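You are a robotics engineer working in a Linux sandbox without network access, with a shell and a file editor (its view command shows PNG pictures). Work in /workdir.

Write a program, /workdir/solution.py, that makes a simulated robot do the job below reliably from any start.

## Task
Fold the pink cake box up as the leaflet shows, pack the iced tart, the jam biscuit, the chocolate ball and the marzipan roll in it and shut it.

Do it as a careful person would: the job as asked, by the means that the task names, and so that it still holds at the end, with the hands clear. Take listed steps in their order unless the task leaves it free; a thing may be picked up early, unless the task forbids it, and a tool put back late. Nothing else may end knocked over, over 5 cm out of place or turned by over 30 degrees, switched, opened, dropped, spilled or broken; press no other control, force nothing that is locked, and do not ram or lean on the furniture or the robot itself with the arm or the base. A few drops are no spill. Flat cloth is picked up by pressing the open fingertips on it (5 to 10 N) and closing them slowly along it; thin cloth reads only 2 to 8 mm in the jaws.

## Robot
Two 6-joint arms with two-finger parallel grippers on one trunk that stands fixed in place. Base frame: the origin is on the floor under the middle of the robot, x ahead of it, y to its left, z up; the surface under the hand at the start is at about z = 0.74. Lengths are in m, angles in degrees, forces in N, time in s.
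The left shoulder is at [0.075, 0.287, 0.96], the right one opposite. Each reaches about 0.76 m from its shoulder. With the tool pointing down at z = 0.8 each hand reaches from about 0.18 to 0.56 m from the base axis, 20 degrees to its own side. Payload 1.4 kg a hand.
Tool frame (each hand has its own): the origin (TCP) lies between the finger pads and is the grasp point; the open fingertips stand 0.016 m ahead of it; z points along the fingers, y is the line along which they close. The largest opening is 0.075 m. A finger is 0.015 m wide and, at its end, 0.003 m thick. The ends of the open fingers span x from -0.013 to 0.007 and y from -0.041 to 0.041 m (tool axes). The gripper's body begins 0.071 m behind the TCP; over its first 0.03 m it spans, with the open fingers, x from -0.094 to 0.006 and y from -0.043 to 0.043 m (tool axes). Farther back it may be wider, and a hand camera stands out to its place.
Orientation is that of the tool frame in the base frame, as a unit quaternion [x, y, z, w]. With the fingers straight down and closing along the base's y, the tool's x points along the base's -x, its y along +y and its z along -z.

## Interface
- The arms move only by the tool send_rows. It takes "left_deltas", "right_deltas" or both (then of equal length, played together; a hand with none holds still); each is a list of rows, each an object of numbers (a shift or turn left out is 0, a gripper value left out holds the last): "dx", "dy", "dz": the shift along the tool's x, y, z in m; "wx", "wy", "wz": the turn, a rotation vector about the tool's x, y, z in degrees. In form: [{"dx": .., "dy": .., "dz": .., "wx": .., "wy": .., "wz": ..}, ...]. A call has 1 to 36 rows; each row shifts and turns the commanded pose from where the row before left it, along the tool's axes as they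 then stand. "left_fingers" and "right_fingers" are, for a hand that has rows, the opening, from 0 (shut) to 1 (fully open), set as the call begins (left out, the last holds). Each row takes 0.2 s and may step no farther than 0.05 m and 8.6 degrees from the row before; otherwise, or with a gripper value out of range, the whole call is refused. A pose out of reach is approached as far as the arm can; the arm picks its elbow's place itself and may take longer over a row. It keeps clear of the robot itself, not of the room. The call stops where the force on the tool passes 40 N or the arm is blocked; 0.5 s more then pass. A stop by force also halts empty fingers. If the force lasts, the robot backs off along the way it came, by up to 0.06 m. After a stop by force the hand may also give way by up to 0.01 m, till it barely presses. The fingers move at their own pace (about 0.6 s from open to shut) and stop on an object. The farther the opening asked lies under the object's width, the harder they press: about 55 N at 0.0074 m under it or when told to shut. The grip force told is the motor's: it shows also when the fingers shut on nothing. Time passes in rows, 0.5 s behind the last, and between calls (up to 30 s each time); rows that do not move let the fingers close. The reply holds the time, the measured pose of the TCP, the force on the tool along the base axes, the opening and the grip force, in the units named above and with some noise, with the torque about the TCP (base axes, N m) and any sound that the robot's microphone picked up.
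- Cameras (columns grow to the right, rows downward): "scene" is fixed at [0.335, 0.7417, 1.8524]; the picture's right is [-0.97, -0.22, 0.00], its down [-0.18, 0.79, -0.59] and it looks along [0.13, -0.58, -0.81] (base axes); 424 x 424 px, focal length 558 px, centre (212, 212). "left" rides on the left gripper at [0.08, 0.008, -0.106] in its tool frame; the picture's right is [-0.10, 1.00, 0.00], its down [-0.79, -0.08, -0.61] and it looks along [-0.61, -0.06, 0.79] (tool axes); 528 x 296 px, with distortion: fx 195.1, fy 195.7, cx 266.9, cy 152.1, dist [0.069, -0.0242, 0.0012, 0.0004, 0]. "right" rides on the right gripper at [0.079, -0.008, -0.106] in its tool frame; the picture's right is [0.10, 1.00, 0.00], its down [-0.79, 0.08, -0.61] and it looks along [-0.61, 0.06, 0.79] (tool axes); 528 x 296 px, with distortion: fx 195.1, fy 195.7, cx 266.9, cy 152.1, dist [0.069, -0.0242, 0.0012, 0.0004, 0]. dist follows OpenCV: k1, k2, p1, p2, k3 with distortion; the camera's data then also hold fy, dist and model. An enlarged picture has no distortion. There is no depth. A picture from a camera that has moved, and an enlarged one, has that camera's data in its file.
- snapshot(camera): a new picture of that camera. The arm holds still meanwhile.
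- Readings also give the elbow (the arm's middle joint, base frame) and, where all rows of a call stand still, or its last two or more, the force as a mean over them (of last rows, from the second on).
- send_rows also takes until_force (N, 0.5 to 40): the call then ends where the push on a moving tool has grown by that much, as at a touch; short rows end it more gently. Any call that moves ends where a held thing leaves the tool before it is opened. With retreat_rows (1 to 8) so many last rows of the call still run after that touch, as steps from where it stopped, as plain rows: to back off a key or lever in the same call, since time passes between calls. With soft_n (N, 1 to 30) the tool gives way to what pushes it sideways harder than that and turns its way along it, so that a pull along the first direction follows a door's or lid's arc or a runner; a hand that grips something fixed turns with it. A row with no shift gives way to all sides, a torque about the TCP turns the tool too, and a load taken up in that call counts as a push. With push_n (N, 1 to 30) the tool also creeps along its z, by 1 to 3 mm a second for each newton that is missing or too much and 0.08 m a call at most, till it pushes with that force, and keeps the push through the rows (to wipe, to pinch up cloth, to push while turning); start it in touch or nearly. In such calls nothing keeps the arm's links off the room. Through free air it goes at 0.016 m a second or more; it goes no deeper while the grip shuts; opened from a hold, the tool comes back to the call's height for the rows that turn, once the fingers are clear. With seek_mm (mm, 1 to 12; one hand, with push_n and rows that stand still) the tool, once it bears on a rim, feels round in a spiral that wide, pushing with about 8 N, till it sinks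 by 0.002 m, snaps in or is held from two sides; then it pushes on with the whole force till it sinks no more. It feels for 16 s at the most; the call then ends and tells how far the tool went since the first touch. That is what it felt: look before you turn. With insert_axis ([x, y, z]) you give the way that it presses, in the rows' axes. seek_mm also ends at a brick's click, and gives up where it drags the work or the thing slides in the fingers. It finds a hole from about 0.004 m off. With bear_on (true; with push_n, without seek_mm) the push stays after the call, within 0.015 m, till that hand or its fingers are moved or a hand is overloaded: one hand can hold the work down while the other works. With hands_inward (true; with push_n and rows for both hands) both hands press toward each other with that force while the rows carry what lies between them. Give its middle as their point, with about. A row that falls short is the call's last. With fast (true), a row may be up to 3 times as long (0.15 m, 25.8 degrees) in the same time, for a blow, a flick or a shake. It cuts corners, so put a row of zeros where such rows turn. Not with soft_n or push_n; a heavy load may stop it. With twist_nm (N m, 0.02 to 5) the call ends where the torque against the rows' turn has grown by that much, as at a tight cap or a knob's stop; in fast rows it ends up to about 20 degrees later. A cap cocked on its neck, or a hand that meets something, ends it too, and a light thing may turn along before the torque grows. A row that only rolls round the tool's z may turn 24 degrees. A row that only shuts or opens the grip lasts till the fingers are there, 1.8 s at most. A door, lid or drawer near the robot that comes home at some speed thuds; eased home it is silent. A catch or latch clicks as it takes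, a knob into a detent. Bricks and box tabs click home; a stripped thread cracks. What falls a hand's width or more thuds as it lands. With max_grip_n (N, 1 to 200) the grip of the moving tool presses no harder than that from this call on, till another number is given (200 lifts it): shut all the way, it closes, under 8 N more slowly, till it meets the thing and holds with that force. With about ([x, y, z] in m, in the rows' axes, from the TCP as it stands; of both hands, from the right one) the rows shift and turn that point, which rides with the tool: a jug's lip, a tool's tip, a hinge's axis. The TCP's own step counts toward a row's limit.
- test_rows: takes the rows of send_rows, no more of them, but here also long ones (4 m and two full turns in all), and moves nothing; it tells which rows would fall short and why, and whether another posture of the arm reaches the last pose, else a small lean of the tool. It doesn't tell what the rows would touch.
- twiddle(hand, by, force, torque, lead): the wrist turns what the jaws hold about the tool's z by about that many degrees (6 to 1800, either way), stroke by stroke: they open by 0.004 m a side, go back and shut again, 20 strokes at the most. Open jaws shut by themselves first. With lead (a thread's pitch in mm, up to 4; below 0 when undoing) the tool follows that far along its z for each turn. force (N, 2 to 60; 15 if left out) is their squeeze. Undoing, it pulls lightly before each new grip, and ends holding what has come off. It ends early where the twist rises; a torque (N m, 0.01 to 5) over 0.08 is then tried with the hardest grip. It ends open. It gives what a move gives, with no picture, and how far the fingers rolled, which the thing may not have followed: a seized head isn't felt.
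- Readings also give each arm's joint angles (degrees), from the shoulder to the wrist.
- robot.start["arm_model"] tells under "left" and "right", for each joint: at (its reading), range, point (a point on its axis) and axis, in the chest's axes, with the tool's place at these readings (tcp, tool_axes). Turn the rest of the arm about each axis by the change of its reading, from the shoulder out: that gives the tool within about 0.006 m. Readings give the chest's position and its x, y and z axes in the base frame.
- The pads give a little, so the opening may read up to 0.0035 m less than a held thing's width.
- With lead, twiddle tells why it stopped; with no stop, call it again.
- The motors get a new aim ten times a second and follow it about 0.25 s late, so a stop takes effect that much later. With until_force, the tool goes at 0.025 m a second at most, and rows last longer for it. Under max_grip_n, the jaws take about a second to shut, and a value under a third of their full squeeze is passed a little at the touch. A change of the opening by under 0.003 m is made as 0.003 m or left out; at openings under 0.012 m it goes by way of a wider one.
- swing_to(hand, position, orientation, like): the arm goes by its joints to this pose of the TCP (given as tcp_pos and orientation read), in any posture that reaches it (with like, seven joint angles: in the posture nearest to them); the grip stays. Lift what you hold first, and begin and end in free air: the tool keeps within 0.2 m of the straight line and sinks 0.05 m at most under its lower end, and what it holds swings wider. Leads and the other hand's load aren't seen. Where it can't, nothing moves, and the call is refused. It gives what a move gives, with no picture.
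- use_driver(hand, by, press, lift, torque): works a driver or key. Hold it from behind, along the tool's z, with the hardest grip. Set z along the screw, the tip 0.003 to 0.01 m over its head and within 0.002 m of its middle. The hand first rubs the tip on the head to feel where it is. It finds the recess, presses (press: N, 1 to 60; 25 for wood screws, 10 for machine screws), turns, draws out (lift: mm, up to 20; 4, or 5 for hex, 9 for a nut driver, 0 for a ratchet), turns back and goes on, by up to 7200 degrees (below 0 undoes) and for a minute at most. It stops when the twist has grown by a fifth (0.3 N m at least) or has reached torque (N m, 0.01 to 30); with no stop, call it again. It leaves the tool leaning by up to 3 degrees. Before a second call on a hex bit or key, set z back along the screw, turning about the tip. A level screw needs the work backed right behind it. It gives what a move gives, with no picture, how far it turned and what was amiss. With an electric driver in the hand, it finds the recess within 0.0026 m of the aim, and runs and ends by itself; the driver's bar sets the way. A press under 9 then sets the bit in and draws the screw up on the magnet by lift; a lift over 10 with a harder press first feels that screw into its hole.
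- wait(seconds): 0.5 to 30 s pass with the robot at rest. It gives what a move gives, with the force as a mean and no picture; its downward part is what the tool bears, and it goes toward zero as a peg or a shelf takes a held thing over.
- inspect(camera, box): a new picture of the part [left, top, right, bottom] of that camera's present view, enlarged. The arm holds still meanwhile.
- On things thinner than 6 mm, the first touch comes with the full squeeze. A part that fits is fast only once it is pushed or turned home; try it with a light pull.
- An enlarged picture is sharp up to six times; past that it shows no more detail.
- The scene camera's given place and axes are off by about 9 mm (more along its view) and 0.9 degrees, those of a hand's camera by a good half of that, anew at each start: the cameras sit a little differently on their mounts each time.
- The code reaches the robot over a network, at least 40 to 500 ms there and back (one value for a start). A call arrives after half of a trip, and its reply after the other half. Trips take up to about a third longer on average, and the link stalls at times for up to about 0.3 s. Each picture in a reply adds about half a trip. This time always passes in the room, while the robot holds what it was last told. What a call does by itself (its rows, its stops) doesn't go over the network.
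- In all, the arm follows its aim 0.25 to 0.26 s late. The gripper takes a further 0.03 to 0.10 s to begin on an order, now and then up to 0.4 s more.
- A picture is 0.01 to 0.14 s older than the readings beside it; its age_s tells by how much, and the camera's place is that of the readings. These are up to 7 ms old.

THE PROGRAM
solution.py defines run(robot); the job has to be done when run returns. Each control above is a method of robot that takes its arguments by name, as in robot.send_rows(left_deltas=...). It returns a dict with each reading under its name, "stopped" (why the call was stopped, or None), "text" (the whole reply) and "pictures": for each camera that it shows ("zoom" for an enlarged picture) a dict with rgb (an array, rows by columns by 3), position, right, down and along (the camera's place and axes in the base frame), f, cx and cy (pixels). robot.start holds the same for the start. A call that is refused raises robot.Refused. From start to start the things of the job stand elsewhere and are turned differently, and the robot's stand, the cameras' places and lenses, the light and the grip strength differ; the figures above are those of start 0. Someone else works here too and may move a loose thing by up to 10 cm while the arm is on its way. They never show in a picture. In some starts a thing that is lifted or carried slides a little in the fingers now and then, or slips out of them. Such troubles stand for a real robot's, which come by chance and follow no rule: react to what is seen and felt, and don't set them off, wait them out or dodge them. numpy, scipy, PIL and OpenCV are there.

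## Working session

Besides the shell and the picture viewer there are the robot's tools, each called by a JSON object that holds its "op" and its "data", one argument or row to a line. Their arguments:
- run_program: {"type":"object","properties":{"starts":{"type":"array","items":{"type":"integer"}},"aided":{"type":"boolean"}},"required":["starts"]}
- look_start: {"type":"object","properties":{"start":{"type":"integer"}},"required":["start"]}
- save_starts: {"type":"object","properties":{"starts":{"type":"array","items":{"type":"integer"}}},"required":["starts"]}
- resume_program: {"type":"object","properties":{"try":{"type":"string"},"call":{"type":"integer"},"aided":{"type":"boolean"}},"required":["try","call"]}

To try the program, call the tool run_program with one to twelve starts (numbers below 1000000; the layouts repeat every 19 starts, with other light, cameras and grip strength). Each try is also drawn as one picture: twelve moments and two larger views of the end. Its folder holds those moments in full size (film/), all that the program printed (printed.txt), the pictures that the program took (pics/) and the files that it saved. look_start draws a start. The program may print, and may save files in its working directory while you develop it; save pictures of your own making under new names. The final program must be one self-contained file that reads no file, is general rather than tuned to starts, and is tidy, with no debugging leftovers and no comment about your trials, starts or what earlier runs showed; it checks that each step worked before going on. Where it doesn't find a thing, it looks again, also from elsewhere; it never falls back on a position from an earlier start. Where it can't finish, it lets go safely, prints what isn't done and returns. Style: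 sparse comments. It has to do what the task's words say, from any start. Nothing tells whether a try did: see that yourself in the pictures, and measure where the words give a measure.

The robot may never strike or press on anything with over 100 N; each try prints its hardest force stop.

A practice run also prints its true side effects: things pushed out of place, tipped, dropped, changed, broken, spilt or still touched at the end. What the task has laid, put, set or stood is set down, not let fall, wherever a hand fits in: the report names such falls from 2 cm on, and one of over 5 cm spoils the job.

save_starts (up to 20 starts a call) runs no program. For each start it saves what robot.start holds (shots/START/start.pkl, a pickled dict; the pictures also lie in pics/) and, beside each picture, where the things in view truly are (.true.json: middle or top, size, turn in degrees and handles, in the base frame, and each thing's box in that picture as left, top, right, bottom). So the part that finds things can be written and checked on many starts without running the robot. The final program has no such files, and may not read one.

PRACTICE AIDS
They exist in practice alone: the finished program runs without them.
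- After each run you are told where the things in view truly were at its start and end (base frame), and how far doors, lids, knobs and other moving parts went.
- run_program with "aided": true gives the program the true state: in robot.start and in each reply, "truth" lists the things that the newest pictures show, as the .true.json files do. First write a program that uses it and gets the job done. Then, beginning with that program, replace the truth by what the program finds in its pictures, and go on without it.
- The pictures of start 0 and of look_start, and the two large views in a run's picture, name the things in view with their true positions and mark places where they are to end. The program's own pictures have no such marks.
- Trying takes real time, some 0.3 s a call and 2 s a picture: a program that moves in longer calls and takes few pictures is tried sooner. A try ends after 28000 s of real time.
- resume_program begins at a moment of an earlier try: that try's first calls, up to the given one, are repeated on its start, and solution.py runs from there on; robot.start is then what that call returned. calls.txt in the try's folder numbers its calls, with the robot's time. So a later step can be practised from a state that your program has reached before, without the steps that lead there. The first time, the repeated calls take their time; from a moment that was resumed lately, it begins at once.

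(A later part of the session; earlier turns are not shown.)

```bash
cd /workdir && python3 -c "
used=[1007,1903,2019,2094,2288,2480,2671,2865,3039,3057,3230,3421,3616,3813,4007,4008,5025,6031,7040,8010,9018,10027,11036,12049,20013,21015,22017,23019,24021,25023,28512,29208,29924,30625,31321,32021,32725,33434,34138,34827,35531,36235]
from collections import Counter
c=Counter(u%19 for u in used); print(sorted((c[i],i) for i in range(19)))
print([ (40000//19+7*i)*19+l for i,l in enumerate(sorted(range(19),key=lambda i:c[i]))])
"; cat src/c_rig.py
```

```text
[(1, 2), (1, 4), (1, 7), (2, 3), (2, 8), (2, 9), (2, 11), (2, 12), (2, 13), (2, 14), (2, 15), (2, 16), (2, 17), (3, 1), (3, 5), (3, 6), (3, 10), (3, 18), (4, 0)]
[39997, 40132, 40268, 40397, 40535, 40669, 40804, 40938, 41072, 41206, 41340, 41474, 41608, 41725, 41862, 41996, 42133, 42274, 42389]
# ---------------------------------------------------------------- the robot and what it knows

BOX, ANGLES = slice(0, 3), slice(3, 3 + len(FLAPS))
Fit = namedtuple('Fit', 'score inliers spill bare surprise state covariance')
FINGER_APEXES = np.array([[3, -38.75, -2.3], [3, 38.75, -2.3]])


class Arm:
    def __init__(self, name, start):
        self.name, self.side = name, 1 if name == 'left' else -1
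        first = ANGLES.stop + (12 if self.side < 0 else 0)
        self.offsets, self.mount_errors = slice(first, first + 6), slice(first + 6, first + 12)
        self.read(start)
        self.command = self.sent = self.reading
        self.sag, self.drag, self.adrift = np.zeros(6), np.zeros(6), False
        self.looked_from = self.joints
        self.calibrations = 0
        (tip, R), picture = self.reading, Picture(start['pictures'][name])
        self.mount = R.T @ (picture.position - tip), R.T @ picture.axes

    def read(self, reply):
        R = Rotation.from_quat(reply[self.name + '_orientation']).as_matrix()
        self.reading = np.array(reply[self.name + '_tcp_pos']) * 1000 + R @ TIP, R
        self.joints = inverse(self.side, *self.reading)
        self.width, self.squeeze = reply[self.name + '_width'] * 1000, reply[self.name + '_gripper_force']

    def lead(self, pose):
        """Takes a pose as the next command; returns what to send so that sag and friction are made up for."""
        joints = inverse(self.side, *pose, REACH)
        self.drag = np.clip(self.drag + (joints - inverse(self.side, *self.command, REACH)) / 2, -JOINT_DRAG, JOINT_DRAG)
        self.command = pose
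        return forward(self.side, np.clip(joints + self.sag + self.drag, JOINT_RANGE[:, 0] + 1, JOINT_RANGE[:, 1] - 1))

    def strain(self):
        return inverse(self.side, *self.sent) - self.joints - self.sag - self.drag

    def trim(self):
        """Learns the joints' sag while the hand bears on nothing, or after a stop where the robot's own command lies."""
        self.sag = self.sag + self.strain()
        if self.adrift or np.abs(self.sag).max() > 2.5:
            self.command, self.sent = self.reading, forward(self.side, self.joints + self.drag)
            self.sag, self.adrift = np.zeros(6), False

    def halt(self):
        self.command = self.sent = self.reading
        self.adrift = True

    def camera_mount(self, state):
        errors = state[self.mount_errors]
        return self.mount[0] + errors[:3], turn(errors[3:]) @ self.mount[1]

    def camera(self, state, joints=None):
        tip, R = forward(self.side, (self.joints if joints is None else joints) + state[self.offsets])
        position, axes = self.camera_mount(state)
        return tip + R @ position, R @ axes


def box_frame(state):
    return vec(state[0], state[1], TABLE), rot(Z, state[2])


def box_view(state, position, axes):
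    o, B = box_frame(state)
    return B.T @ (position - o), B.T @ axes


def assume(state, covariance, index, value, doubt):
    state[index] = value
    covariance[index, :] = covariance[:, index] = 0
    covariance[index, index] = doubt ** 2


def linearise(function, state, indices):
    value = function(state)
    J = np.zeros((len(value), len(state)))
    for i in indices:
        J[:, i] = (function(state + 0.01 * np.eye(len(state))[i]) - value) / 0.01
    return J


def rows_between(start, goal, step, swing):
    """Rows that take the fingertips straight to the goal, each with the pose it ends in."""
    (tip0, R0), (tip1, R1) = start, goal
    w = rotvec(R0.T @ R1)
    n = max(1, int(np.ceil(max(np.linalg.norm(tip1 - tip0) / step, np.linalg.norm(w) / swing))))
    poses = [(tip0 + (tip1 - tip0) * k / n, R0 @ turn(w * k / n)) for k in range(n + 1)]
    rows = []
    for (a, A), (b, B) in zip(poses, poses[1:]):
        shift = A.T @ (b - B @ TIP - a + A @ TIP) / 1000
        rows.append((dict(zip(('dx', 'dy', 'dz', 'wx', 'wy', 'wz'), map(float, (*shift, *w / n)))), (b, B)))
    return rows


class Rig:
    """Keeps one Kalman estimate of the box's pose, its flaps' angles and each arm's joint and camera errors."""

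    def __init__(self, robot):
        self.robot = robot
        self.left, self.right = self.arms = [Arm(name, robot.start) for name in ('left', 'right')]
        self.state = np.zeros(ANGLES.stop + 24)
        arm_errors = [1.2, 1.2, 1.2, 1.8, 1.8, 1.8, 4, 4, 4, 0.35, 0.35, 0.35]
        self.covariance = np.diag(vec(100, 100, 30, *[0.05] * len(FLAPS), *arm_errors * 2) ** 2)
        self.stopped, self.clicks, self.fixed = None, 0, set()

    def angle(self, flap):
        return self.state[ANGLES][FLAPS.index(flap)]

    def doubt(self, flap):
        return np.sqrt(np.diag(self.covariance)[ANGLES][FLAPS.index(flap)])

    def expect(self, flap, angle, doubt):
        assume(self.state, self.covariance, ANGLES.start + FLAPS.index(flap), angle, doubt)

    def fix(self, *flaps):
        for flap in flaps:
            self.expect(flap, 89.5, 0.6)
            self.fixed.add(flap)

    def loosen(self, shift, yaw):
        self.covariance[BOX, BOX] += np.diag([shift, shift, yaw]) ** 2

    def angles(self, shape):
        return [shape.get(flap, angle) for flap, angle in zip(FLAPS, self.state[ANGLES])]

    def on(self, panel, point, shape=None):
        """Where a point of the flat blank lies in the box's frame, as it's folded now or with some other angles."""
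        o, R = panel_frames(self.angles(shape or {}))[panel]
        return o + R @ point

    def to_world(self, point, R):
        o, B = box_frame(self.state)
        return o + B @ point, B @ R

    def pose(self, arm):
        """Where the fingertips truly are, in the base frame."""
        return forward(arm.side, arm.joints + self.state[arm.offsets])

    def where(self, arm, at=O):
        (o, B), (tip, R) = box_frame(self.state), self.pose(arm)
        return B.T @ (tip + R @ at - o)

    def aim_world(self, arm, point, R, force=O, at=O):
        """The command that brings the tool's point `at` there and lets it push with that force."""
        joints = inverse(arm.side, point - R @ at, R)
        torques = jacobian(arm.side, joints).T @ np.r_[force, np.cross(R @ at, force)]
        return forward(arm.side, joints - self.state[arm.offsets] + np.degrees(torques / JOINT_STIFFNESS))

    def aim(self, arm, point, R, force=O, at=O):
        return self.aim_world(arm, *self.to_world(point, R), box_frame(self.state)[1] @ force, at)

    def push(self, arm):
        """The force that the joints' deflection tells of, in the box's axes."""
        weights = 1 / vec(6, 8, 7, 0.7, 0.7, 0.7)
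        torques = JOINT_STIFFNESS * np.radians(arm.strain())
        J = jacobian(arm.side, arm.joints)[:3]
        return box_frame(self.state)[1].T @ np.linalg.lstsq(J.T * weights[:, None], weights * torques, rcond=None)[0]

    def take(self, reply):
        for arm in self.arms:
            arm.read(reply)
        self.stopped = reply['stopped'] or ('out of reach' if 'out of reach' in reply['text'] else None)
        self.clicks += reply['text'].count('click')
        return reply

    def run(self, paths, step=25, swing=7.5, openings=None, pause=0, **options):
        """Plays the arms' lists of commands together; tells whether they ran to their end."""
        plans = {}
        for arm, path in paths.items():
            plans[arm], path = [], [arm.lead(pose) for pose in path]
            for start, goal in zip([arm.sent] + path, path or [arm.sent]):
                plans[arm] += rows_between(start, goal, step, swing)
        length = max(map(len, plans.values())) + pause
        for first in range(0, length, 36):
            arguments = dict(options)
            for arm, plan in plans.items():
                plan += [({'dx': 0.0}, plan[-1][1])] * (length - len(plan))
                arguments[arm.name + '_deltas'] = [row for row, _ in plan[first:first + 36]]
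                arm.sent = plan[first:first + 36][-1][1]
            for arm, opening in (openings or {}).items():
                arguments[arm.name + '_fingers'] = float(np.clip(opening / 75, 0, 1))
            self.take(self.robot.send_rows(**arguments))
            if self.stopped:
                self.recover(plans)
                return False
        return True

    def recover(self, movers):
        """A stop takes the push off both hands; the one that only held something gets its push back."""
        reason = self.stopped
        holders = {arm: [arm.command] for arm in self.arms if arm not in movers and arm.name not in reason}
        for arm in movers if reason == 'out of reach' else self.arms:
            arm.halt()
        if reason != 'out of reach' and any(np.linalg.norm(path[0][0] - arm.reading[0]) > 12 for arm, path in holders.items()):
            self.run(holders, step=12)
        self.stopped = reason

    def interrupted(self):
        return self.stopped not in (None, 'out of reach')

    def move(self, arm, *path, opening=None, **options):
        return self.run({arm: list(path)}, openings=None if opening is None else {arm: opening}, **options)

    def wait(self, seconds):
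        self.take(self.robot.wait(seconds=seconds))

    def transit(self, arm, goal, height):
        """Commands that rise to a height over the table, swing over by the joints and come down on the goal."""
        def raised(tip, R, share=1):
            overhang = max(0, np.max(BALL_RADII[7:] - HAND_BALLS @ R[2]))
            return within_reach(arm.side, tip + share * max(0, TABLE + height + overhang - tip[2]) * Z, R)

        def rise(tip, R):
            count = 1 + int(np.linalg.norm(raised(tip, R)[0] - tip) / 40)
            return [raised(tip, R, (k + 1) / count) for k in range(count)]

        up, down = rise(*arm.command), rise(*goal)[::-1]
        first, last = inverse(arm.side, *up[-1]), inverse(arm.side, *down[0])
        n = int(np.ceil(max(np.abs(last - first).max() / 14, np.linalg.norm(down[0][0] - up[-1][0]) / 70, 1)))
        path = up + [raised(*forward(arm.side, first + (last - first) * k / n)) for k in range(1, n)] + down
        return [pose for before, pose in zip([arm.command] + path, path + [goal])
                if np.linalg.norm(pose[0] - before[0]) + np.linalg.norm(pose[1] - before[1]) > 1e-3]

    def snapshot(self, arm):
        picture = Picture(self.robot.snapshot(camera=arm.name)['pictures'][arm.name])
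        R = picture.axes @ arm.mount[1].T
        arm.joints = inverse(arm.side, picture.position - R @ arm.mount[0], R)
        moved = np.minimum(np.abs(arm.joints - arm.looked_from) / 25, 1)
        self.covariance[arm.offsets, arm.offsets] += np.diag(0.04 * moved + 0.002)
        arm.looked_from = arm.joints
        if not self.stopped:
            arm.trim()
        if arm.width > 74 and arm.calibrations < 4:
            self.calibrate(arm, picture)
        return self.mask_hands(arm, picture)

    def mask_hands(self, arm, picture):
        position, axes = arm.camera(self.state)
        for each in self.arms:
            tip, R = self.pose(each)
            hulls = [tip + hull @ R.T for hull in hand_hulls(each.width)]
            if each is not arm:
                balls = arm_balls(each.side, each.joints + self.state[each.offsets])
                hulls += [centre + 1.3 * radius * np.r_[np.eye(3), -np.eye(3)] for centre, radius in zip(balls, BALL_RADII[:12])]
            picture.hide([(hull - position) @ axes for hull in hulls], 5 if each is arm else 12)
        return picture

    def update(self, function, indices, value, doubt, gate):
        """Corrects the estimate by a measured value of a function of it, unless that is too far off."""
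        J = linearise(function, self.state, indices)
        spread, surprise = J @ self.covariance @ J.T + doubt ** 2 * np.eye(len(J)), value - function(self.state)
        if surprise @ np.linalg.solve(spread, surprise) > gate:
            return False
        gain = self.covariance @ J.T @ np.linalg.inv(spread)
        self.state = self.state + gain @ surprise
        self.covariance = self.covariance - gain @ J @ self.covariance
        return True

    def feel_table(self, arm, at, height):
        """Learns from a light touch at a known height."""
        def level(state):
            tip, R = forward(arm.side, arm.joints + state[arm.offsets])
            return (tip + R @ at)[2:] - TABLE

        self.note(f'touch {level(self.state)[0] - height:.1f}')
        self.update(level, np.r_[arm.offsets], height, 1, 30)

    def calibrate(self, arm, picture):
        """Learns how the camera sits from where it sees the open fingertips."""
        def apexes(state):
            position, axes = arm.camera_mount(state)
            return picture.project((FINGER_APEXES - position) @ axes).ravel()

        seen = picture.fingertips(picture.project((FINGER_APEXES - arm.mount[0]) @ arm.mount[1]))
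        if seen is not None:
            arm.calibrations += self.update(apexes, np.r_[arm.mount_errors], seen.ravel(), 0.8, 20)

    def view(self, arm, state=None):
        """The camera's pose in the box's frame."""
        state = self.state if state is None else state
        return box_view(state, *arm.camera(state))

    def fit(self, arm, picture, state, covariance, spans=(20, 12, 6, 4, 3, 3)):
        """Corrects an estimate by a picture and rates the result."""
        position, axes = self.view(arm, state)

        def seen(other):
            p, R = self.view(arm, other)
            return np.r_[p - position, rotvec(R @ axes.T), other[ANGLES] - state[ANGLES]]

        J = linearise(seen, state, np.r_[BOX, ANGLES, arm.offsets, arm.mount_errors])
        spread = J @ covariance @ J.T + np.diag(np.r_[[0.3] * 3, [0.1] * 3, [0.01] * len(FLAPS)]) ** 2
        change, left, inliers = fit_box(picture, position, axes, state[ANGLES], spread, spans)
        mask = picture.silhouette(position + change[:3], turn(change[3:6]) @ axes, state[ANGLES] + change[6:])
        core = cv2.erode(mask, np.ones((5, 5), np.uint8)) > 0
        around = cv2.dilate(mask, np.ones((41, 41), np.uint8)) > cv2.dilate(mask, np.ones((7, 7), np.uint8))
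        patches = cv2.connectedComponents(np.uint8(picture.pink))[1]
        joined = np.isin(patches, np.unique(patches[picture.pink & core]))
        pink = max(np.sum(picture.pink & core), 1)
        spill, bare = np.sum(joined & around) / pink, np.sum((picture.pinkness < -0.2) & ~picture.dark & core) / pink
        surprise = change @ np.linalg.solve(spread, change)
        gain, shift = covariance @ J.T @ np.linalg.inv(spread), 0 * state
        for _ in range(5):
            shift = gain @ (change - seen(state + shift) + J @ shift)
        return Fit(inliers + np.sum(picture.evidence * mask, dtype=int) / 25 - surprise / 2, inliers, spill, bare, surprise,
                   state + shift, covariance - gain @ (spread - left) @ gain.T)

    def refit(self, arm, picture, guess, shift, yaw, flaps=()):
        """Fits from a rough guess of the box's pose and of some flaps' angles."""
        state, covariance = self.state.copy(), self.covariance + np.diag(self.play(2.5)) ** 2
        for i, doubt in zip([0, 1, 2] + [ANGLES.start + FLAPS.index(flap) for flap in flaps], [shift, shift, yaw] + [10] * len(flaps)):
            assume(state, covariance, i, guess[i], doubt)
        fit = self.fit(arm, picture, state, covariance, (30, 20, 12, 6, 4, 3, 3))
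        return fit._replace(score=fit.score - 15)

    def search(self, arm, picture, reach, yaws, *more):
        """Fits for a box that may lie anywhere around."""
        views = [(picture, *arm.camera(self.state))] + [(each, each.position, each.axes) for each in more]
        return [self.refit(arm, picture, pose, 20, 8) for pose in search_box(views, self.state[ANGLES], self.state[BOX], reach, yaws)]

    def reshape(self, arm, picture, best, flaps):
        """Betters a poor fit by trying flaps at all sorts of angles, one after the other."""
        changed = set()
        for flap, angle in product(flaps * 2, range(-46, 93, 23)):
            if flap not in self.fixed and (angle >= 0 or flap == 'lid') and (best.spill > 0.004 or best.bare > 0.02):
                guess = best.state.copy()
                guess[ANGLES.start + FLAPS.index(flap)] = angle
                fit = self.refit(arm, picture, guess, 12, 4, changed | {flap})
                if fit.score > best.score + 15:
                    best, changed = fit, changed | {flap}
        return best

    def play(self, degrees):
        """A doubt for each entry of the state that is the angle of a bent flap which nothing holds."""
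        doubts = np.zeros(len(self.state))
        doubts[ANGLES] = [degrees * (abs(self.angle(flap)) > 4 and flap not in self.fixed) for flap in FLAPS]
        return doubts

    def adopt(self, fits):
        self.best = best = max(fits, key=lambda fit: fit.score)
        if best.inliers < 25 or best.spill > 0.06 or best.bare > 0.5:
            return False
        self.state, self.covariance = best.state, best.covariance
        return True

    def look(self, arm, flap=None, angles=(None,), doubt=5):
        """Updates the estimate from a new picture, trying each of several angles for a flap."""
        return self.judge(arm, self.snapshot(arm), flap, angles, doubt)

    def judge(self, arm, picture, flap, angles, doubt):
        self.covariance += np.diag(self.play(1)) ** 2
        fits = []
        for angle in angles:
            state, covariance = self.state.copy(), self.covariance.copy()
            if flap:
                assume(state, covariance, ANGLES.start + FLAPS.index(flap), angle, doubt)
            fits.append(self.fit(arm, picture, state, covariance))
        best = max(fits, key=lambda fit: fit.score)
        if best.inliers < 45 or best.spill > 0.015 or best.bare > 0.2 or best.surprise > 30:
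            fits += self.search(arm, picture, 132, self.state[2] + np.arange(-48, 49, 6))
            fits += [self.refit(arm, picture, fit.state, 15, 8) for fit in (best, max(fits, key=attrgetter('score')))]
        return self.adopt(fits)
```

{"op": "run_program", "data": {
  "starts": [39997,40132,40268,40397,40535,40669,40804,40938,41072,41206,41340,41474],
  "aided": true
}}

```text
start 39997: the program ran to its end; ended at 922 s after 595 calls; force stops 2, the hardest at 40 N; side effects: none; picture: runs/112_start39997/film.png
truly, at the start (base frame, m): pink cake box middle [0.37, 0.208, 0.741], turned -114.0 degrees; iced tart middle [0.441, -0.298, 0.756], turned 111.0 degrees; pink cake box inside top [0.374, 0.207, 0.742], turned -114.0 degrees; jam biscuit middle [0.407, -0.208, 0.756], turned 111.0 degrees; chocolate ball middle [0.553, -0.255, 0.759], turned 111.0 degrees; marzipan roll middle [0.519, -0.166, 0.756], turned 117.0 degrees; pink cake box right outer wall middle [0.323, 0.101, 0.741], turned to -0.0 degrees (shut 90.0, open 0.0); pink cake box right wall top middle [0.312, 0.075, 0.741], turned to 0.0 degrees (shut 90.0, open 0.0); pink cake box right front ear middle [0.249, 0.137, 0.741], turned to -0.0 degrees (shut 90.0, open 0.0); pink cake box right inner wall middle [0.301, 0.05, 0.741], turned to 0.0 degrees (shut 90.0, open 0.0); pink cake box right back ear middle [0.401, 0.071, 0.741], turned to 0.0 degrees (shut 90.0, open 0.0); pink cake box front wall middle [0.293, 0.242, 0.741], turned to 0.0 degrees (shut 90.0, open 0.0); cake sheet middle [0.48, -0.232, 0.744], turned 111.0 degrees; pink cake box back wall middle [0.448, 0.175, 0.741], turned to -0.0 degrees (shut 90.0, open 0.0); pink cake box right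 lid wing middle [0.485, 0.047, 0.741], turned to 0.0 degrees (shut 90.0, open 0.0); pink cake box lid middle [0.524, 0.141, 0.741], turned to 0.0 degrees (shut 90.0, open 0.0)
truly, at the end (base frame, m): cake sheet middle [0.48, -0.232, 0.744], turned 111.0 degrees; pink cake box left wall top middle [0.377, 0.221, 0.793], turned to 91.7 degrees (shut 90.0, open 0.0); pink cake box left outer wall middle [0.376, 0.223, 0.767], turned to 89.5 degrees (shut 90.0, open 0.0); pink cake box left lid wing middle [0.378, 0.215, 0.771], turned to 88.8 degrees (shut 90.0, open 0.0); pink cake box lid middle [0.414, 0.14, 0.791], turned to 90.8 degrees (shut 90.0, open 0.0); pink cake box back wall middle [0.467, 0.164, 0.767], turned to 91.5 degrees (shut 90.0, open 0.0); pink cake box tuck flap middle [0.365, 0.117, 0.766], turned to 96.4 degrees (shut 90.0, open 0.0); pink cake box front wall middle [0.361, 0.115, 0.767], turned to 89.2 degrees (shut 90.0, open 0.0); pink cake box right wall top middle [0.451, 0.059, 0.793], turned to 90.2 degrees (shut 90.0, open 0.0); pink cake box right outer wall middle [0.452, 0.057, 0.767], turned to 89.5 degrees (shut 90.0, open 0.0); pink cake box right lid wing middle [0.447, 0.064, 0.771], turned to 88.8 degrees (shut 90.0, open 0.0); pink cake box right inner wall middle [0.45, 0.062, 0.767], turned to 89.0 degrees (shut 90.0, open 0.0)
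truly, parts that move: pink cake box right outer wall turns from 90 (shut) to 0 (open) degrees: -0 at the start, -0 to 90.4 on the way, 89.5 at the end; pink cake box right wall top turns from 90 (shut) to 0 (open) degrees: 0 at the start, 0 to 102.4 on the way, 90.2 at the end; pink cake box right front ear turns from 90 (shut) to 0 (open) degrees: -0 at the start, -8.4 to 147.5 on the way, 89.5 at the end; pink cake box right inner wall turns from 90 (shut) to 0 (open) degrees: 0 at the start, 0 to 107.7 on the way, 89 at the end; pink cake box right back ear turns from 90 (shut) to 0 (open) degrees: 0 at the start, -8 to 147.2 on the way, 89.5 at the end; pink cake box front wall turns from 90 (shut) to 0 (open) degrees: 0 at the start, 0 to 144.8 on the way, 89.2 at the end; pink cake box back wall turns from 90 (shut) to 0 (open) degrees: -0 at the start, -0.2 to 141.5 on the way, 91.5 at the end; pink cake box right lid wing turns from 90 (shut) to 0 (open) degrees: 0 at the start, 0 to 145.5 on the way, 88.8 at the end

start 40132: the program ran to its end; ended at 993 s after 611 calls; force stops 0; side effects: none; picture: runs/112_start40132/film.png
truly, at the start (base frame, m): pink cake box middle [0.306, 0.146, 0.741], turned -55.0 degrees; iced tart middle [0.321, -0.196, 0.756], turned -14.0 degrees; pink cake box inside top [0.309, 0.148, 0.742], turned -55.0 degrees; jam biscuit middle [0.414, -0.219, 0.756], turned -14.0 degrees; chocolate ball middle [0.292, -0.313, 0.759], turned -14.0 degrees; marzipan roll middle [0.386, -0.336, 0.756], turned -8.0 degrees; cake sheet middle [0.353, -0.266, 0.744], turned -14.0 degrees; pink cake box front wall middle [0.237, 0.098, 0.741], turned to 0.0 degrees (shut 90.0, open 0.0); pink cake box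 right front ear middle [0.302, 0.005, 0.741], turned to -0.0 degrees (shut 90.0, open 0.0); pink cake box right outer wall middle [0.372, 0.049, 0.741], turned to -0.0 degrees (shut 90.0, open 0.0); pink cake box right wall top middle [0.388, 0.026, 0.741], turned to 0.0 degrees (shut 90.0, open 0.0); pink cake box right inner wall middle [0.404, 0.003, 0.741], turned to 0.0 degrees (shut 90.0, open 0.0); pink cake box left front ear middle [0.173, 0.192, 0.741], turned to -0.0 degrees (shut 90.0, open 0.0); pink cake box back wall middle [0.376, 0.194, 0.741], turned to -0.0 degrees (shut 90.0, open 0.0); pink cake box right back ear middle [0.439, 0.099, 0.741], turned to 0.0 degrees (shut 90.0, open 0.0); pink cake box left outer wall middle [0.239, 0.242, 0.741], turned to -0.0 degrees (shut 90.0, open 0.0)
truly, at the end (base frame, m): cake sheet middle [0.353, -0.266, 0.744], turned -14.0 degrees; pink cake box left wall top middle [0.408, 0.215, 0.793], turned to 90.0 degrees (shut 90.0, open 0.0); pink cake box left outer wall middle [0.407, 0.218, 0.767], turned to 89.5 degrees (shut 90.0, open 0.0); pink cake box left lid wing middle [0.409, 0.209, 0.772], turned to 88.8 degrees (shut 90.0, open 0.0); pink cake box left inner wall middle [0.409, 0.213, 0.767], turned to 89.2 degrees (shut 90.0, open 0.0); pink cake box lid middle [0.443, 0.134, 0.791], turned to 90.4 degrees (shut 90.0, open 0.0); pink cake box tuck flap middle [0.391, 0.112, 0.766], turned to 90.5 degrees (shut 90.0, open 0.0); pink cake box front wall middle [0.389, 0.111, 0.767], turned to 89.0 degrees (shut 90.0, open 0.0); pink cake box right wall top middle [0.478, 0.052, 0.793], turned to 95.4 degrees (shut 90.0, open 0.0); pink cake box right outer wall middle [0.478, 0.05, 0.767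], turned to 89.5 degrees (shut 90.0, open 0.0); pink cake box right lid wing middle [0.473, 0.057, 0.772], turned to 88.8 degrees (shut 90.0, open 0.0); pink cake box right inner wall middle [0.476, 0.055, 0.767], turned to 83.8 degrees (shut 90.0, open 0.0)
truly, parts that move: pink cake box front wall turns from 90 (shut) to 0 (open) degrees: 0 at the start, 0 to 144.8 on the way, 89 at the end; pink cake box right front ear turns from 90 (shut) to 0 (open) degrees: -0 at the start, -8.4 to 150.7 on the way, 89.5 at the end; pink cake box right outer wall turns from 90 (shut) to 0 (open) degrees: -0 at the start, -0 to 90.5 on the way, 89.5 at the end; pink cake box right wall top turns from 90 (shut) to 0 (open) degrees: 0 at the start, -0.1 to 103.7 on the way, 95.4 at the end; pink cake box right inner wall turns from 90 (shut) to 0 (open) degrees: 0 at the start, -0.1 to 107.8 on the way, 83.8 at the end; pink cake box left front ear turns from 90 (shut) to 0 (open) degrees: -0 at the start, -8.4 to 147.1 on the way, 89.5 at the end; pink cake box back wall turns from 90 (shut) to 0 (open) degrees: -0 at the start, -0.2 to 139.7 on the way, 91.5 at the end; pink cake box right back ear turns from 90 (shut) to 0 (open) degrees: 0 at the start, -4.5 to 148.6 on the way, 89.5 at the end

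start 40268: the program ran to its end; ended at 1157 s after 595 calls; force stops 0; side effects: none; picture: runs/112_start40268/film.png
truly, at the start (base frame, m): pink cake box middle [0.316, 0.155, 0.741], turned -111.0 degrees; iced tart middle [0.373, -0.206, 0.756], turned -88.0 degrees; pink cake box inside top [0.32, 0.153, 0.742], turned -111.0 degrees; jam biscuit middle [0.376, -0.302, 0.756], turned -88.0 degrees; chocolate ball middle [0.253, -0.209, 0.759], turned -88.0 degrees; marzipan roll middle [0.256, -0.305, 0.756], turned -82.0 degrees; pink cake box right outer wall middle [0.273, 0.046, 0.741], turned to -0.0 degrees (shut 90.0, open 0.0); pink cake box right wall top middle [0.263, 0.019, 0.741], turned to 0.0 degrees (shut 90.0, open 0.0); pink cake box right inner wall middle [0.253, -0.007, 0.741], turned to 0.0 degrees (shut 90.0, open 0.0); pink cake box right front ear middle [0.197, 0.079, 0.741], turned to -0.0 degrees (shut 90.0, open 0.0); pink cake box right back ear middle [0.351, 0.018, 0.741], turned to 0.0 degrees (shut 90.0, open 0.0); pink cake box front wall middle [0.238, 0.185, 0.741], turned to 0.0 degrees (shut 90.0, open 0.0); pink cake box back wall middle [0.395, 0.124, 0.741], turned to -0.0 degrees (shut 90.0, open 0.0); pink cake box right lid wing middle [0.437, -0.003, 0.741], turned to 0.0 degrees (shut 90.0, open 0.0); cake sheet middle [0.314, -0.255, 0.744], turned -88.0 degrees; pink cake box lid middle [0.472, 0.093, 0.741], turned to -0.0 degrees (shut 90.0, open 0.0)
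truly, at the end (base frame, m): cake sheet middle [0.314, -0.255, 0.744], turned -88.0 degrees; pink cake box left wall top middle [0.388, 0.211, 0.793], turned to 90.0 degrees (shut 90.0, open 0.0); pink cake box left outer wall middle [0.387, 0.213, 0.767], turned to 89.5 degrees (shut 90.0, open 0.0); pink cake box left lid wing middle [0.389, 0.205, 0.772], turned to 88.8 degrees (shut 90.0, open 0.0); pink cake box lid middle [0.428, 0.132, 0.791], turned to 90.6 degrees (shut 90.0, open 0.0); pink cake box tuck flap middle [0.378, 0.107, 0.766], turned to 92.9 degrees (shut 90.0, open 0.0); pink cake box front wall middle [0.375, 0.105, 0.767], turned to 89.1 degrees (shut 90.0, open 0.0); pink cake box right wall top middle [0.468, 0.053, 0.793], turned to 88.5 degrees (shut 90.0, open 0.0); pink cake box right outer wall middle [0.469, 0.051, 0.767], turned to 89.5 degrees (shut 90.0, open 0.0); pink cake box right lid wing middle [0.464, 0.057, 0.772], turned to 88.8 degrees (shut 90.0, open 0.0); pink cake box right inner wall middle [0.467, 0.055, 0.768], turned to 90.7 degrees (shut 90.0, open 0.0)
truly, parts that move: pink cake box right outer wall turns from 90 (shut) to 0 (open) degrees: -0 at the start, -0 to 90.5 on the way, 89.5 at the end; pink cake box right wall top turns from 90 (shut) to 0 (open) degrees: 0 at the start, 0 to 103.5 on the way, 88.5 at the end; pink cake box right inner wall turns from 90 (shut) to 0 (open) degrees: 0 at the start, 0 to 105.8 on the way, 90.7 at the end; pink cake box right front ear turns from 90 (shut) to 0 (open) degrees: -0 at the start, -10.5 to 149.6 on the way, 89.5 at the end; pink cake box right back ear turns from 90 (shut) to 0 (open) degrees: 0 at the start, -0.2 to 150.5 on the way, 89.5 at the end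; pink cake box front wall turns from 90 (shut) to 0 (open) degrees: 0 at the start, 0 to 145.9 on the way, 89.1 at the end; pink cake box back wall turns from 90 (shut) to 0 (open) degrees: -0 at the start, -0.2 to 136.5 on the way, 91.5 at the end; pink cake box right lid wing turns from 90 (shut) to 0 (open) degrees: 0 at the start, 0 to 149.5 on the way, 88.8 at the end

start 40397: the program ran to its end; ended at 981 s after 619 calls; force stops 1, the hardest at 40 N; side effects: none; picture: runs/112_start40397/film.png
truly, at the start (base frame, m): pink cake box middle [0.323, 0.16, 0.741], turned -58.0 degrees; iced tart middle [0.476, -0.259, 0.756], turned 148.0 degrees; pink cake box inside top [0.326, 0.162, 0.742], turned -58.0 degrees; jam biscuit middle [0.394, -0.209, 0.756], turned 148.0 degrees; chocolate ball middle [0.539, -0.158, 0.759], turned 148.0 degrees; marzipan roll middle [0.458, -0.107, 0.756], turned 154.0 degrees; pink cake box front wall middle [0.251, 0.116, 0.741], turned to 0.0 degrees (shut 90.0, open 0.0); pink cake box right front ear middle [0.312, 0.02, 0.741], turned to -0.0 degrees (shut 90.0, open 0.0); pink cake box right outer wall middle [0.384, 0.061, 0.741], turned to -0.0 degrees (shut 90.0, open 0.0); pink cake box right wall top middle [0.399, 0.036, 0.741], turned to 0.0 degrees (shut 90.0, open 0.0); pink cake box left front ear middle [0.192, 0.214, 0.741], turned to -0.0 degrees (shut 90.0, open 0.0); pink cake box right inner wall middle [0.414, 0.013, 0.741], turned to 0.0 degrees (shut 90.0, open 0.0); cake sheet middle [0.467, -0.183, 0.744], turned 148.0 degrees; pink cake box left outer wall middle [0.261, 0.26, 0.741], turned to -0.0 degrees (shut 90.0, open 0.0); pink cake box back wall middle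 [0.395, 0.205, 0.741], turned to -0.0 degrees (shut 90.0, open 0.0); pink cake box right back ear middle [0.453, 0.107, 0.741], turned to 0.0 degrees (shut 90.0, open 0.0)
truly, at the end (base frame, m): pink cake box left wall top middle [0.385, 0.225, 0.793], turned to 88.8 degrees (shut 90.0, open 0.0); cake sheet middle [0.467, -0.183, 0.744], turned 148.0 degrees; pink cake box left outer wall middle [0.384, 0.227, 0.767], turned to 89.5 degrees (shut 90.0, open 0.0); pink cake box left inner wall middle [0.386, 0.222, 0.768], turned to 90.4 degrees (shut 90.0, open 0.0); pink cake box lid middle [0.425, 0.145, 0.791], turned to 90.7 degrees (shut 90.0, open 0.0); pink cake box back wall middle [0.476, 0.172, 0.767], turned to 91.5 degrees (shut 90.0, open 0.0); pink cake box tuck flap middle [0.376, 0.121, 0.766], turned to 94.2 degrees (shut 90.0, open 0.0); pink cake box front wall middle [0.372, 0.119, 0.767], turned to 89.1 degrees (shut 90.0, open 0.0); pink cake box right wall top middle [0.465, 0.066, 0.793], turned to 89.5 degrees (shut 90.0, open 0.0)
truly, parts that move: pink cake box front wall turns from 90 (shut) to 0 (open) degrees: 0 at the start, 0 to 145.4 on the way, 89.1 at the end; pink cake box right front ear turns from 90 (shut) to 0 (open) degrees: -0 at the start, -9.6 to 151 on the way, 89.5 at the end; pink cake box right outer wall turns from 90 (shut) to 0 (open) degrees: -0 at the start, -0 to 90.5 on the way, 89.5 at the end; pink cake box right wall top turns from 90 (shut) to 0 (open) degrees: 0 at the start, -0.4 to 103.1 on the way, 89.5 at the end; pink cake box left front ear turns from 90 (shut) to 0 (open) degrees: -0 at the start, -9.6 to 148.6 on the way, 89.5 at the end; pink cake box right inner wall turns from 90 (shut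) to 0 (open) degrees: 0 at the start, -0.4 to 109.4 on the way, 89.7 at the end; pink cake box left outer wall turns from 90 (shut) to 0 (open) degrees: -0 at the start, -0.3 to 90.5 on the way, 89.5 at the end; pink cake box back wall turns from 90 (shut) to 0 (open) degrees: -0 at the start, -0.3 to 141.9 on the way, 91.5 at the end

start 40535: the program ran to its end; ended at 878 s after 569 calls; force stops 0; side effects: none; picture: runs/112_start40535/film.png
truly, at the start (base frame, m): pink cake box middle [0.335, 0.27, 0.741], turned -84.0 degrees; iced tart middle [0.466, -0.228, 0.756], turned -125.0 degrees; pink cake box inside top [0.339, 0.27, 0.742], turned -84.0 degrees; jam biscuit middle [0.41, -0.306, 0.756], turned -125.0 degrees; chocolate ball middle [0.368, -0.158, 0.759], turned -125.0 degrees; marzipan roll middle [0.312, -0.237, 0.756], turned -119.0 degrees; pink cake box right wall top middle [0.352, 0.125, 0.741], turned to 0.0 degrees (shut 90.0, open 0.0); pink cake box right front ear middle [0.266, 0.147, 0.741], turned to -0.0 degrees (shut 90.0, open 0.0); pink cake box right outer wall middle [0.348, 0.153, 0.741], turned to -0.0 degrees (shut 90.0, open 0.0); pink cake box right inner wall middle [0.355, 0.098, 0.741], turned to 0.0 degrees (shut 90.0, open 0.0); pink cake box right back ear middle [0.431, 0.166, 0.741], turned to 0.0 degrees (shut 90.0, open 0.0); pink cake box front wall middle [0.252, 0.26, 0.741], turned to 0.0 degrees (shut 90.0, open 0.0); pink cake box back wall middle [0.419, 0.279, 0.741], turned to -0.0 degrees (shut 90.0, open 0.0); pink cake box right lid wing middle [0.516, 0.188, 0.741], turned to 0.0 degrees (shut 90.0, open 0.0); pink cake box lid middle [0.502, 0.288, 0.741], turned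 to 0.0 degrees (shut 90.0, open 0.0); pink cake box left front ear middle [0.24, 0.374, 0.741], turned to -0.0 degrees (shut 90.0, open 0.0)
truly, at the end (base frame, m): cake sheet middle [0.389, -0.232, 0.744], turned -125.0 degrees; pink cake box left wall top middle [0.395, 0.209, 0.793], turned to 88.5 degrees (shut 90.0, open 0.0); pink cake box left outer wall middle [0.394, 0.211, 0.767], turned to 89.5 degrees (shut 90.0, open 0.0); pink cake box left inner wall middle [0.396, 0.207, 0.768], turned to 90.7 degrees (shut 90.0, open 0.0); pink cake box lid middle [0.434, 0.13, 0.791], turned to 90.7 degrees (shut 90.0, open 0.0); pink cake box tuck flap middle [0.384, 0.105, 0.766], turned to 93.5 degrees (shut 90.0, open 0.0); pink cake box front wall middle [0.381, 0.104, 0.767], turned to 89.1 degrees (shut 90.0, open 0.0); pink cake box right wall top middle [0.473, 0.05, 0.793], turned to 88.3 degrees (shut 90.0, open 0.0); pink cake box right outer wall middle [0.474, 0.048, 0.767], turned to 89.5 degrees (shut 90.0, open 0.0); pink cake box right lid wing middle [0.468, 0.056, 0.772], turned to 93.0 degrees (shut 90.0, open 0.0); pink cake box right inner wall middle [0.472, 0.053, 0.768], turned to 90.9 degrees (shut 90.0, open 0.0)
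truly, parts that move: pink cake box right wall top turns from 90 (shut) to 0 (open) degrees: 0 at the start, 0 to 89.9 on the way, 88.3 at the end; pink cake box right front ear turns from 90 (shut) to 0 (open) degrees: -0 at the start, -9.4 to 152.3 on the way, 89.5 at the end; pink cake box right outer wall turns from 90 (shut) to 0 (open) degrees: -0 at the start, -0 to 90.5 on the way, 89.5 at the end; pink cake box right inner wall turns from 90 (shut) to 0 (open) degrees: 0 at the start, -0.1 to 109.6 on the way, 90.9 at the end; pink cake box right back ear turns from 90 (shut) to 0 (open) degrees: 0 at the start, -10 to 151.7 on the way, 89.5 at the end; pink cake box front wall turns from 90 (shut) to 0 (open) degrees: 0 at the start, 0 to 145.3 on the way, 89.1 at the end; pink cake box back wall turns from 90 (shut) to 0 (open) degrees: -0 at the start, -0.3 to 142.5 on the way, 91.5 at the end; pink cake box right lid wing turns from 90 (shut) to 0 (open) degrees: 0 at the start, 0 to 157.9 on the way, 93 at the end

start 40669: the program ran to its end; ended at 1098 s after 646 calls; force stops 0; side effects: none; picture: runs/112_start40669/film.png
truly, at the start (base frame, m): pink cake box middle [0.344, 0.248, 0.741], turned -80.0 degrees; iced tart middle [0.216, -0.127, 0.756], turned 2.0 degrees; pink cake box inside top [0.348, 0.248, 0.742], turned -80.0 degrees; jam biscuit middle [0.312, -0.123, 0.756], turned 2.0 degrees; chocolate ball middle [0.221, -0.247, 0.759], turned 2.0 degrees; marzipan roll middle [0.317, -0.243, 0.756], turned 8.0 degrees; pink cake box right front ear middle [0.281, 0.121, 0.741], turned to -0.0 degrees (shut 90.0, open 0.0); pink cake box right outer wall middle [0.363, 0.132, 0.741], turned to -0.0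 degrees (shut 90.0, open 0.0); pink cake box right wall top middle [0.368, 0.104, 0.741], turned to 0.0 degrees (shut 90.0, open 0.0); pink cake box right inner wall middle [0.373, 0.077, 0.741], turned to 0.0 degrees (shut 90.0, open 0.0); cake sheet middle [0.267, -0.185, 0.744], turned 2.0 degrees; pink cake box front wall middle [0.261, 0.234, 0.741], turned to 0.0 degrees (shut 90.0, open 0.0); pink cake box right back ear middle [0.445, 0.149, 0.741], turned to 0.0 degrees (shut 90.0, open 0.0); pink cake box back wall middle [0.427, 0.262, 0.741], turned to -0.0 degrees (shut 90.0, open 0.0); pink cake box right lid wing middle [0.529, 0.176, 0.741], turned to 0.0 degrees (shut 90.0, open 0.0); pink cake box left front ear middle [0.243, 0.346, 0.741], turned to -0.0 degrees (shut 90.0, open 0.0)
truly, at the end (base frame, m): cake sheet middle [0.266, -0.185, 0.744], turned 2.0 degrees; pink cake box left wall top middle [0.394, 0.222, 0.793], turned to 90.9 degrees (shut 90.0, open 0.0); pink cake box left outer wall middle [0.393, 0.224, 0.767], turned to 89.5 degrees (shut 90.0, open 0.0); pink cake box left inner wall middle [0.395, 0.219, 0.767], turned to 88.3 degrees (shut 90.0, open 0.0); pink cake box left lid wing middle [0.395, 0.216, 0.772], turned to 88.8 degrees (shut 90.0, open 0.0); pink cake box lid middle [0.439, 0.146, 0.791], turned to 90.6 degrees (shut 90.0, open 0.0); pink cake box back wall middle [0.489, 0.175, 0.767], turned to 91.5 degrees (shut 90.0, open 0.0); pink cake box tuck flap middle [0.392, 0.117, 0.766], turned to 92.9 degrees (shut 90.0, open 0.0); pink cake box front wall middle [0.389, 0.116, 0.767], turned to 89.1 degrees (shut 90.0, open 0.0)
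truly, parts that move: pink cake box right front ear turns from 90 (shut) to 0 (open) degrees: -0 at the start, -8.1 to 147.3 on the way, 89.5 at the end; pink cake box right outer wall turns from 90 (shut) to 0 (open) degrees: -0 at the start, -0.1 to 90.5 on the way, 89.5 at the end; pink cake box right wall top turns from 90 (shut) to 0 (open) degrees: 0 at the start, -0.4 to 103.6 on the way, 87.9 at the end; pink cake box right inner wall turns from 90 (shut) to 0 (open) degrees: 0 at the start, -0.3 to 107.6 on the way, 91.3 at the end; pink cake box front wall turns from 90 (shut) to 0 (open) degrees: 0 at the start, 0 to 144.6 on the way, 89.1 at the end; pink cake box right back ear turns from 90 (shut) to 0 (open) degrees: 0 at the start, -7.6 to 152.5 on the way, 89.5 at the end; pink cake box back wall turns from 90 (shut) to 0 (open) degrees: -0 at the start, -0.1 to 141.3 on the way, 91.5 at the end; pink cake box right lid wing turns from 90 (shut) to 0 (open) degrees: 0 at the start, 0 to 149.3 on the way, 88.8 at the end

start 40804: the program ran to its end; ended at 981 s after 611 calls; force stops 1, the hardest at 40 N; side effects: none; picture: runs/112_start40804/film.png
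truly, at the start (base frame, m): pink cake box middle [0.336, 0.183, 0.741], turned -122.0 degrees; iced tart middle [0.547, -0.304, 0.756], turned -168.0 degrees; pink cake box inside top [0.339, 0.181, 0.742], turned -122.0 degrees; jam biscuit middle [0.453, -0.323, 0.756], turned -168.0 degrees; chocolate ball middle [0.522, -0.186, 0.759], turned -168.0 degrees; marzipan roll middle [0.428, -0.206, 0.756], turned -162.0 degrees; pink cake box right outer wall middle [0.274, 0.084, 0.741], turned to -0.0 degrees (shut 90.0, open 0.0); pink cake box right wall top middle [0.259, 0.06, 0.741], turned to 0.0 degrees (shut 90.0, open 0.0); pink cake box right inner wall middle [0.244, 0.036, 0.741], turned to 0.0 degrees (shut 90.0, open 0.0); pink cake box right front ear middle [0.205, 0.13, 0.741], turned to -0.0 degrees (shut 90.0, open 0.0); pink cake box right back ear middle [0.346, 0.042, 0.741], turned to 0.0 degrees (shut 90.0, open 0.0); pink cake box front wall middle [0.264, 0.228, 0.741], turned to 0.0 degrees (shut 90.0, open 0.0); cake sheet middle [0.487, -0.255, 0.744], turned -168.0 degrees; pink cake box back wall middle [0.407, 0.138, 0.741], turned to -0.0 degrees (shut 90.0, open 0.0); pink cake box right lid wing middle [0.426, 0.007, 0.741], turned to 0.0 degrees (shut 90.0, open 0.0); pink cake box lid middle [0.478, 0.094, 0.741], turned to -0.0 degrees (shut 90.0, open 0.0)
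truly, at the end (base frame, m): cake sheet middle [0.488, -0.255, 0.744], turned -168.0 degrees; pink cake box left wall top middle [0.375, 0.215, 0.793], turned to 89.0 degrees (shut 90.0, open 0.0); pink cake box left outer wall middle [0.374, 0.217, 0.767], turned to 89.5 degrees (shut 90.0, open 0.0); pink cake box left inner wall middle [0.376, 0.212, 0.768], turned to 90.2 degrees (shut 90.0, open 0.0); pink cake box lid middle [0.413, 0.135, 0.791], turned to 90.8 degrees (shut 90.0, open 0.0); pink cake box tuck flap middle [0.364, 0.112, 0.766], turned to 96.8 degrees (shut 90.0, open 0.0); pink cake box front wall middle [0.36, 0.109, 0.767], turned to 89.2 degrees (shut 90.0, open 0.0); pink cake box right wall top middle [0.451, 0.055, 0.793], turned to 87.8 degrees (shut 90.0, open 0.0); pink cake box right outer wall middle [0.452, 0.053, 0.767], turned to 89.5 degrees (shut 90.0, open 0.0); pink cake box right lid wing middle [0.447, 0.059, 0.771], turned to 88.9 degrees (shut 90.0, open 0.0); pink cake box right inner wall middle [0.45, 0.057, 0.768], turned to 91.4 degrees (shut 90.0, open 0.0)
truly, parts that move: pink cake box right outer wall turns from 90 (shut) to 0 (open) degrees: -0 at the start, -0 to 90.4 on the way, 89.5 at the end; pink cake box right wall top turns from 90 (shut) to 0 (open) degrees: 0 at the start, 0 to 100.6 on the way, 87.8 at the end; pink cake box right inner wall turns from 90 (shut) to 0 (open) degrees: 0 at the start, 0 to 106.8 on the way, 91.4 at the end; pink cake box right front ear turns from 90 (shut) to 0 (open) degrees: -0 at the start, -9 to 146.7 on the way, 89.5 at the end; pink cake box right back ear turns from 90 (shut) to 0 (open) degrees: 0 at the start, -4.5 to 142.5 on the way, 89.5 at the end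; pink cake box front wall turns from 90 (shut) to 0 (open) degrees: 0 at the start, 0 to 145.1 on the way, 89.2 at the end; pink cake box back wall turns from 90 (shut) to 0 (open) degrees: -0 at the start, -0.2 to 139.7 on the way, 91.5 at the end; pink cake box right lid wing turns from 90 (shut) to 0 (open) degrees: 0 at the start, -1.3 to 149.7 on the way, 88.9 at the end

start 40938: the program ran to its end; ended at 955 s after 607 calls; force stops 0; side effects: none; picture: runs/112_start40938/film.png
truly, at the start (base frame, m): pink cake box middle [0.324, 0.172, 0.741], turned -120.0 degrees; iced tart middle [0.492, -0.21, 0.757], turned 155.0 degrees; pink cake box inside top [0.328, 0.17, 0.742], turned -120.0 degrees; jam biscuit middle [0.405, -0.17, 0.757], turned 155.0 degrees; chocolate ball middle [0.542, -0.101, 0.76], turned 155.0 degrees; marzipan roll middle [0.455, -0.061, 0.758], turned 161.0 degrees; pink cake box right outer wall middle [0.266, 0.07, 0.741], turned to 0.0 degrees (shut 90.0, open 0.0); pink cake box back wall middle [0.398, 0.129, 0.741], turned to 0.0 degrees (shut 90.0, open 0.0); pink cake box right back ear middle [0.339, 0.031, 0.741], turned to 0.0 degrees (shut 90.0, open 0.0); pink cake box right wall top middle [0.252, 0.046, 0.741], turned to 0.0 degrees (shut 90.0, open 0.0); pink cake box front wall middle [0.251, 0.214, 0.741], turned to 0.0 degrees (shut 90.0, open 0.0); pink cake box right inner wall middle [0.238, 0.022, 0.741], turned to 0.0 degrees (shut 90.0, open 0.0); cake sheet middle [0.473, -0.136, 0.745], turned 155.0 degrees; pink cake box lid middle [0.47, 0.088, 0.741], turned to -0.1 degrees (shut 90.0, open 0.0); pink cake box right lid wing middle [0.421, -0.001, 0.741], turned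 to -0.1 degrees (shut 90.0, open 0.0); pink cake box left outer wall middle [0.383, 0.273, 0.741], turned to -0.0 degrees (shut 90.0, open 0.0)
truly, at the end (base frame, m): pink cake box left wall top middle [0.392, 0.202, 0.793], turned to 89.8 degrees (shut 90.0, open 0.0); pink cake box left outer wall middle [0.391, 0.204, 0.767], turned to 89.5 degrees (shut 90.0, open 0.0); cake sheet middle [0.476, -0.133, 0.744], turned 155.0 degrees; pink cake box left inner wall middle [0.393, 0.2, 0.767], turned to 89.4 degrees (shut 90.0, open 0.0); pink cake box left lid wing middle [0.392, 0.196, 0.772], turned to 88.8 degrees (shut 90.0, open 0.0); pink cake box lid middle [0.426, 0.12, 0.791], turned to 90.7 degrees (shut 90.0, open 0.0); pink cake box tuck flap middle [0.376, 0.099, 0.766], turned to 93.4 degrees (shut 90.0, open 0.0); pink cake box right wall top middle [0.461, 0.039, 0.793], turned to 90.4 degrees (shut 90.0, open 0.0); pink cake box front wall middle [0.372, 0.097, 0.767], turned to 89.1 degrees (shut 90.0, open 0.0); pink cake box right outer wall middle [0.462, 0.037, 0.767], turned to 89.5 degrees (shut 90.0, open 0.0); pink cake box right lid wing middle [0.456, 0.045, 0.772], turned to 94.2 degrees (shut 90.0, open 0.0); pink cake box right inner wall middle [0.46, 0.041, 0.767], turned to 88.8 degrees (shut 90.0, open 0.0)
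truly, parts that move: pink cake box right outer wall turns from 90 (shut) to 0 (open) degrees: 0 at the start, 0 to 90.5 on the way, 89.5 at the end; pink cake box back wall turns from 90 (shut) to 0 (open) degrees: 0 at the start, -0.2 to 146.1 on the way, 91.5 at the end; pink cake box right back ear turns from 90 (shut) to 0 (open) degrees: 0 at the start, -20 to 149.2 on the way, 89.5 at the end; pink cake box right wall top turns from 90 (shut) to 0 (open) degrees: 0 at the start, 0 to 93.2 on the way, 90.4 at the end; pink cake box front wall turns from 90 (shut) to 0 (open) degrees: 0 at the start, 0 to 144.9 on the way, 89.1 at the end; pink cake box right inner wall turns from 90 (shut) to 0 (open) degrees: 0 at the start, 0 to 109.8 on the way, 88.8 at the end; pink cake box lid turns from 90 (shut) to 0 (open) degrees: -0.1 at the start, -81.9 to 90.7 on the way, 90.7 at the end; pink cake box right lid wing turns from 90 (shut) to 0 (open) degrees: -0.1 at the start, -0.1 to 159.7 on the way, 94.2 at the end

start 41072: the program ran to its end; ended at 944 s after 614 calls; force stops 0; side effects: none; picture: runs/112_start41072/film.png
truly, at the start (base frame, m): pink cake box middle [0.364, 0.221, 0.741], turned -141.0 degrees; iced tart middle [0.468, -0.179, 0.756], turned -45.0 degrees; pink cake box inside top [0.366, 0.217, 0.742], turned -141.0 degrees; jam biscuit middle [0.536, -0.247, 0.756], turned -45.0 degrees; chocolate ball middle [0.384, -0.265, 0.759], turned -45.0 degrees; marzipan roll middle [0.452, -0.332, 0.756], turned -39.0 degrees; pink cake box right back ear middle [0.328, 0.084, 0.741], turned to 0.0 degrees (shut 90.0, open 0.0); pink cake box right outer wall middle [0.273, 0.146, 0.741], turned to -0.0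 degrees (shut 90.0, open 0.0); pink cake box right wall top middle [0.251, 0.128, 0.741], turned to 0.0 degrees (shut 90.0, open 0.0); pink cake box right inner wall middle [0.23, 0.111, 0.741], turned to 0.0 degrees (shut 90.0, open 0.0); pink cake box back wall middle [0.417, 0.155, 0.741], turned to -0.0 degrees (shut 90.0, open 0.0); pink cake box right front ear middle [0.223, 0.212, 0.741], turned to -0.0 degrees (shut 90.0, open 0.0); pink cake box right lid wing middle [0.393, 0.024, 0.741], turned to 0.0 degrees (shut 90.0, open 0.0); cake sheet middle [0.46, -0.256, 0.744], turned -45.0 degrees; pink cake box lid middle [0.47, 0.091, 0.741], turned to 0.0 degrees (shut 90.0, open 0.0); pink cake box front wall middle [0.31, 0.286, 0.741], turned to 0.0 degrees (shut 90.0, open 0.0)
truly, at the end (base frame, m): cake sheet middle [0.46, -0.256, 0.744], turned -45.0 degrees; pink cake box left wall top middle [0.387, 0.206, 0.793], turned to 89.5 degrees (shut 90.0, open 0.0); pink cake box left outer wall middle [0.386, 0.208, 0.767], turned to 89.5 degrees (shut 90.0, open 0.0); pink cake box lid middle [0.422, 0.125, 0.791], turned to 90.7 degrees (shut 90.0, open 0.0); pink cake box tuck flap middle [0.372, 0.103, 0.766], turned to 95.5 degrees (shut 90.0, open 0.0); pink cake box front wall middle [0.368, 0.101, 0.767], turned to 89.1 degrees (shut 90.0, open 0.0); pink cake box right wall top middle [0.457, 0.043, 0.793], turned to 87.9 degrees (shut 90.0, open 0.0); pink cake box right outer wall middle [0.458, 0.041, 0.767], turned to 89.5 degrees (shut 90.0, open 0.0); pink cake box right lid wing middle [0.453, 0.049, 0.771], turned to 93.5 degrees (shut 90.0, open 0.0); pink cake box right inner wall middle [0.456, 0.046, 0.768], turned to 91.3 degrees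 (shut 90.0, open 0.0)
truly, parts that move: pink cake box right back ear turns from 90 (shut) to 0 (open) degrees: 0 at the start, -9.1 to 147.8 on the way, 89.5 at the end; pink cake box right outer wall turns from 90 (shut) to 0 (open) degrees: -0 at the start, -0 to 90.4 on the way, 89.5 at the end; pink cake box right wall top turns from 90 (shut) to 0 (open) degrees: 0 at the start, 0 to 100.5 on the way, 87.9 at the end; pink cake box right inner wall turns from 90 (shut) to 0 (open) degrees: 0 at the start, 0 to 106 on the way, 91.3 at the end; pink cake box back wall turns from 90 (shut) to 0 (open) degrees: -0 at the start, -0.1 to 142.1 on the way, 91.5 at the end; pink cake box right front ear turns from 90 (shut) to 0 (open) degrees: -0 at the start, -8.5 to 149.7 on the way, 89.5 at the end; pink cake box right lid wing turns from 90 (shut) to 0 (open) degrees: 0 at the start, -1 to 158.7 on the way, 93.5 at the end; pink cake box lid turns from 90 (shut) to 0 (open) degrees: 0 at the start, -76.4 to 90.8 on the way, 90.7 at the end

start 41206: the program ran to its end; ended at 1238 s after 612 calls; force stops 0; side effects: none; picture: runs/112_start41206/film.png
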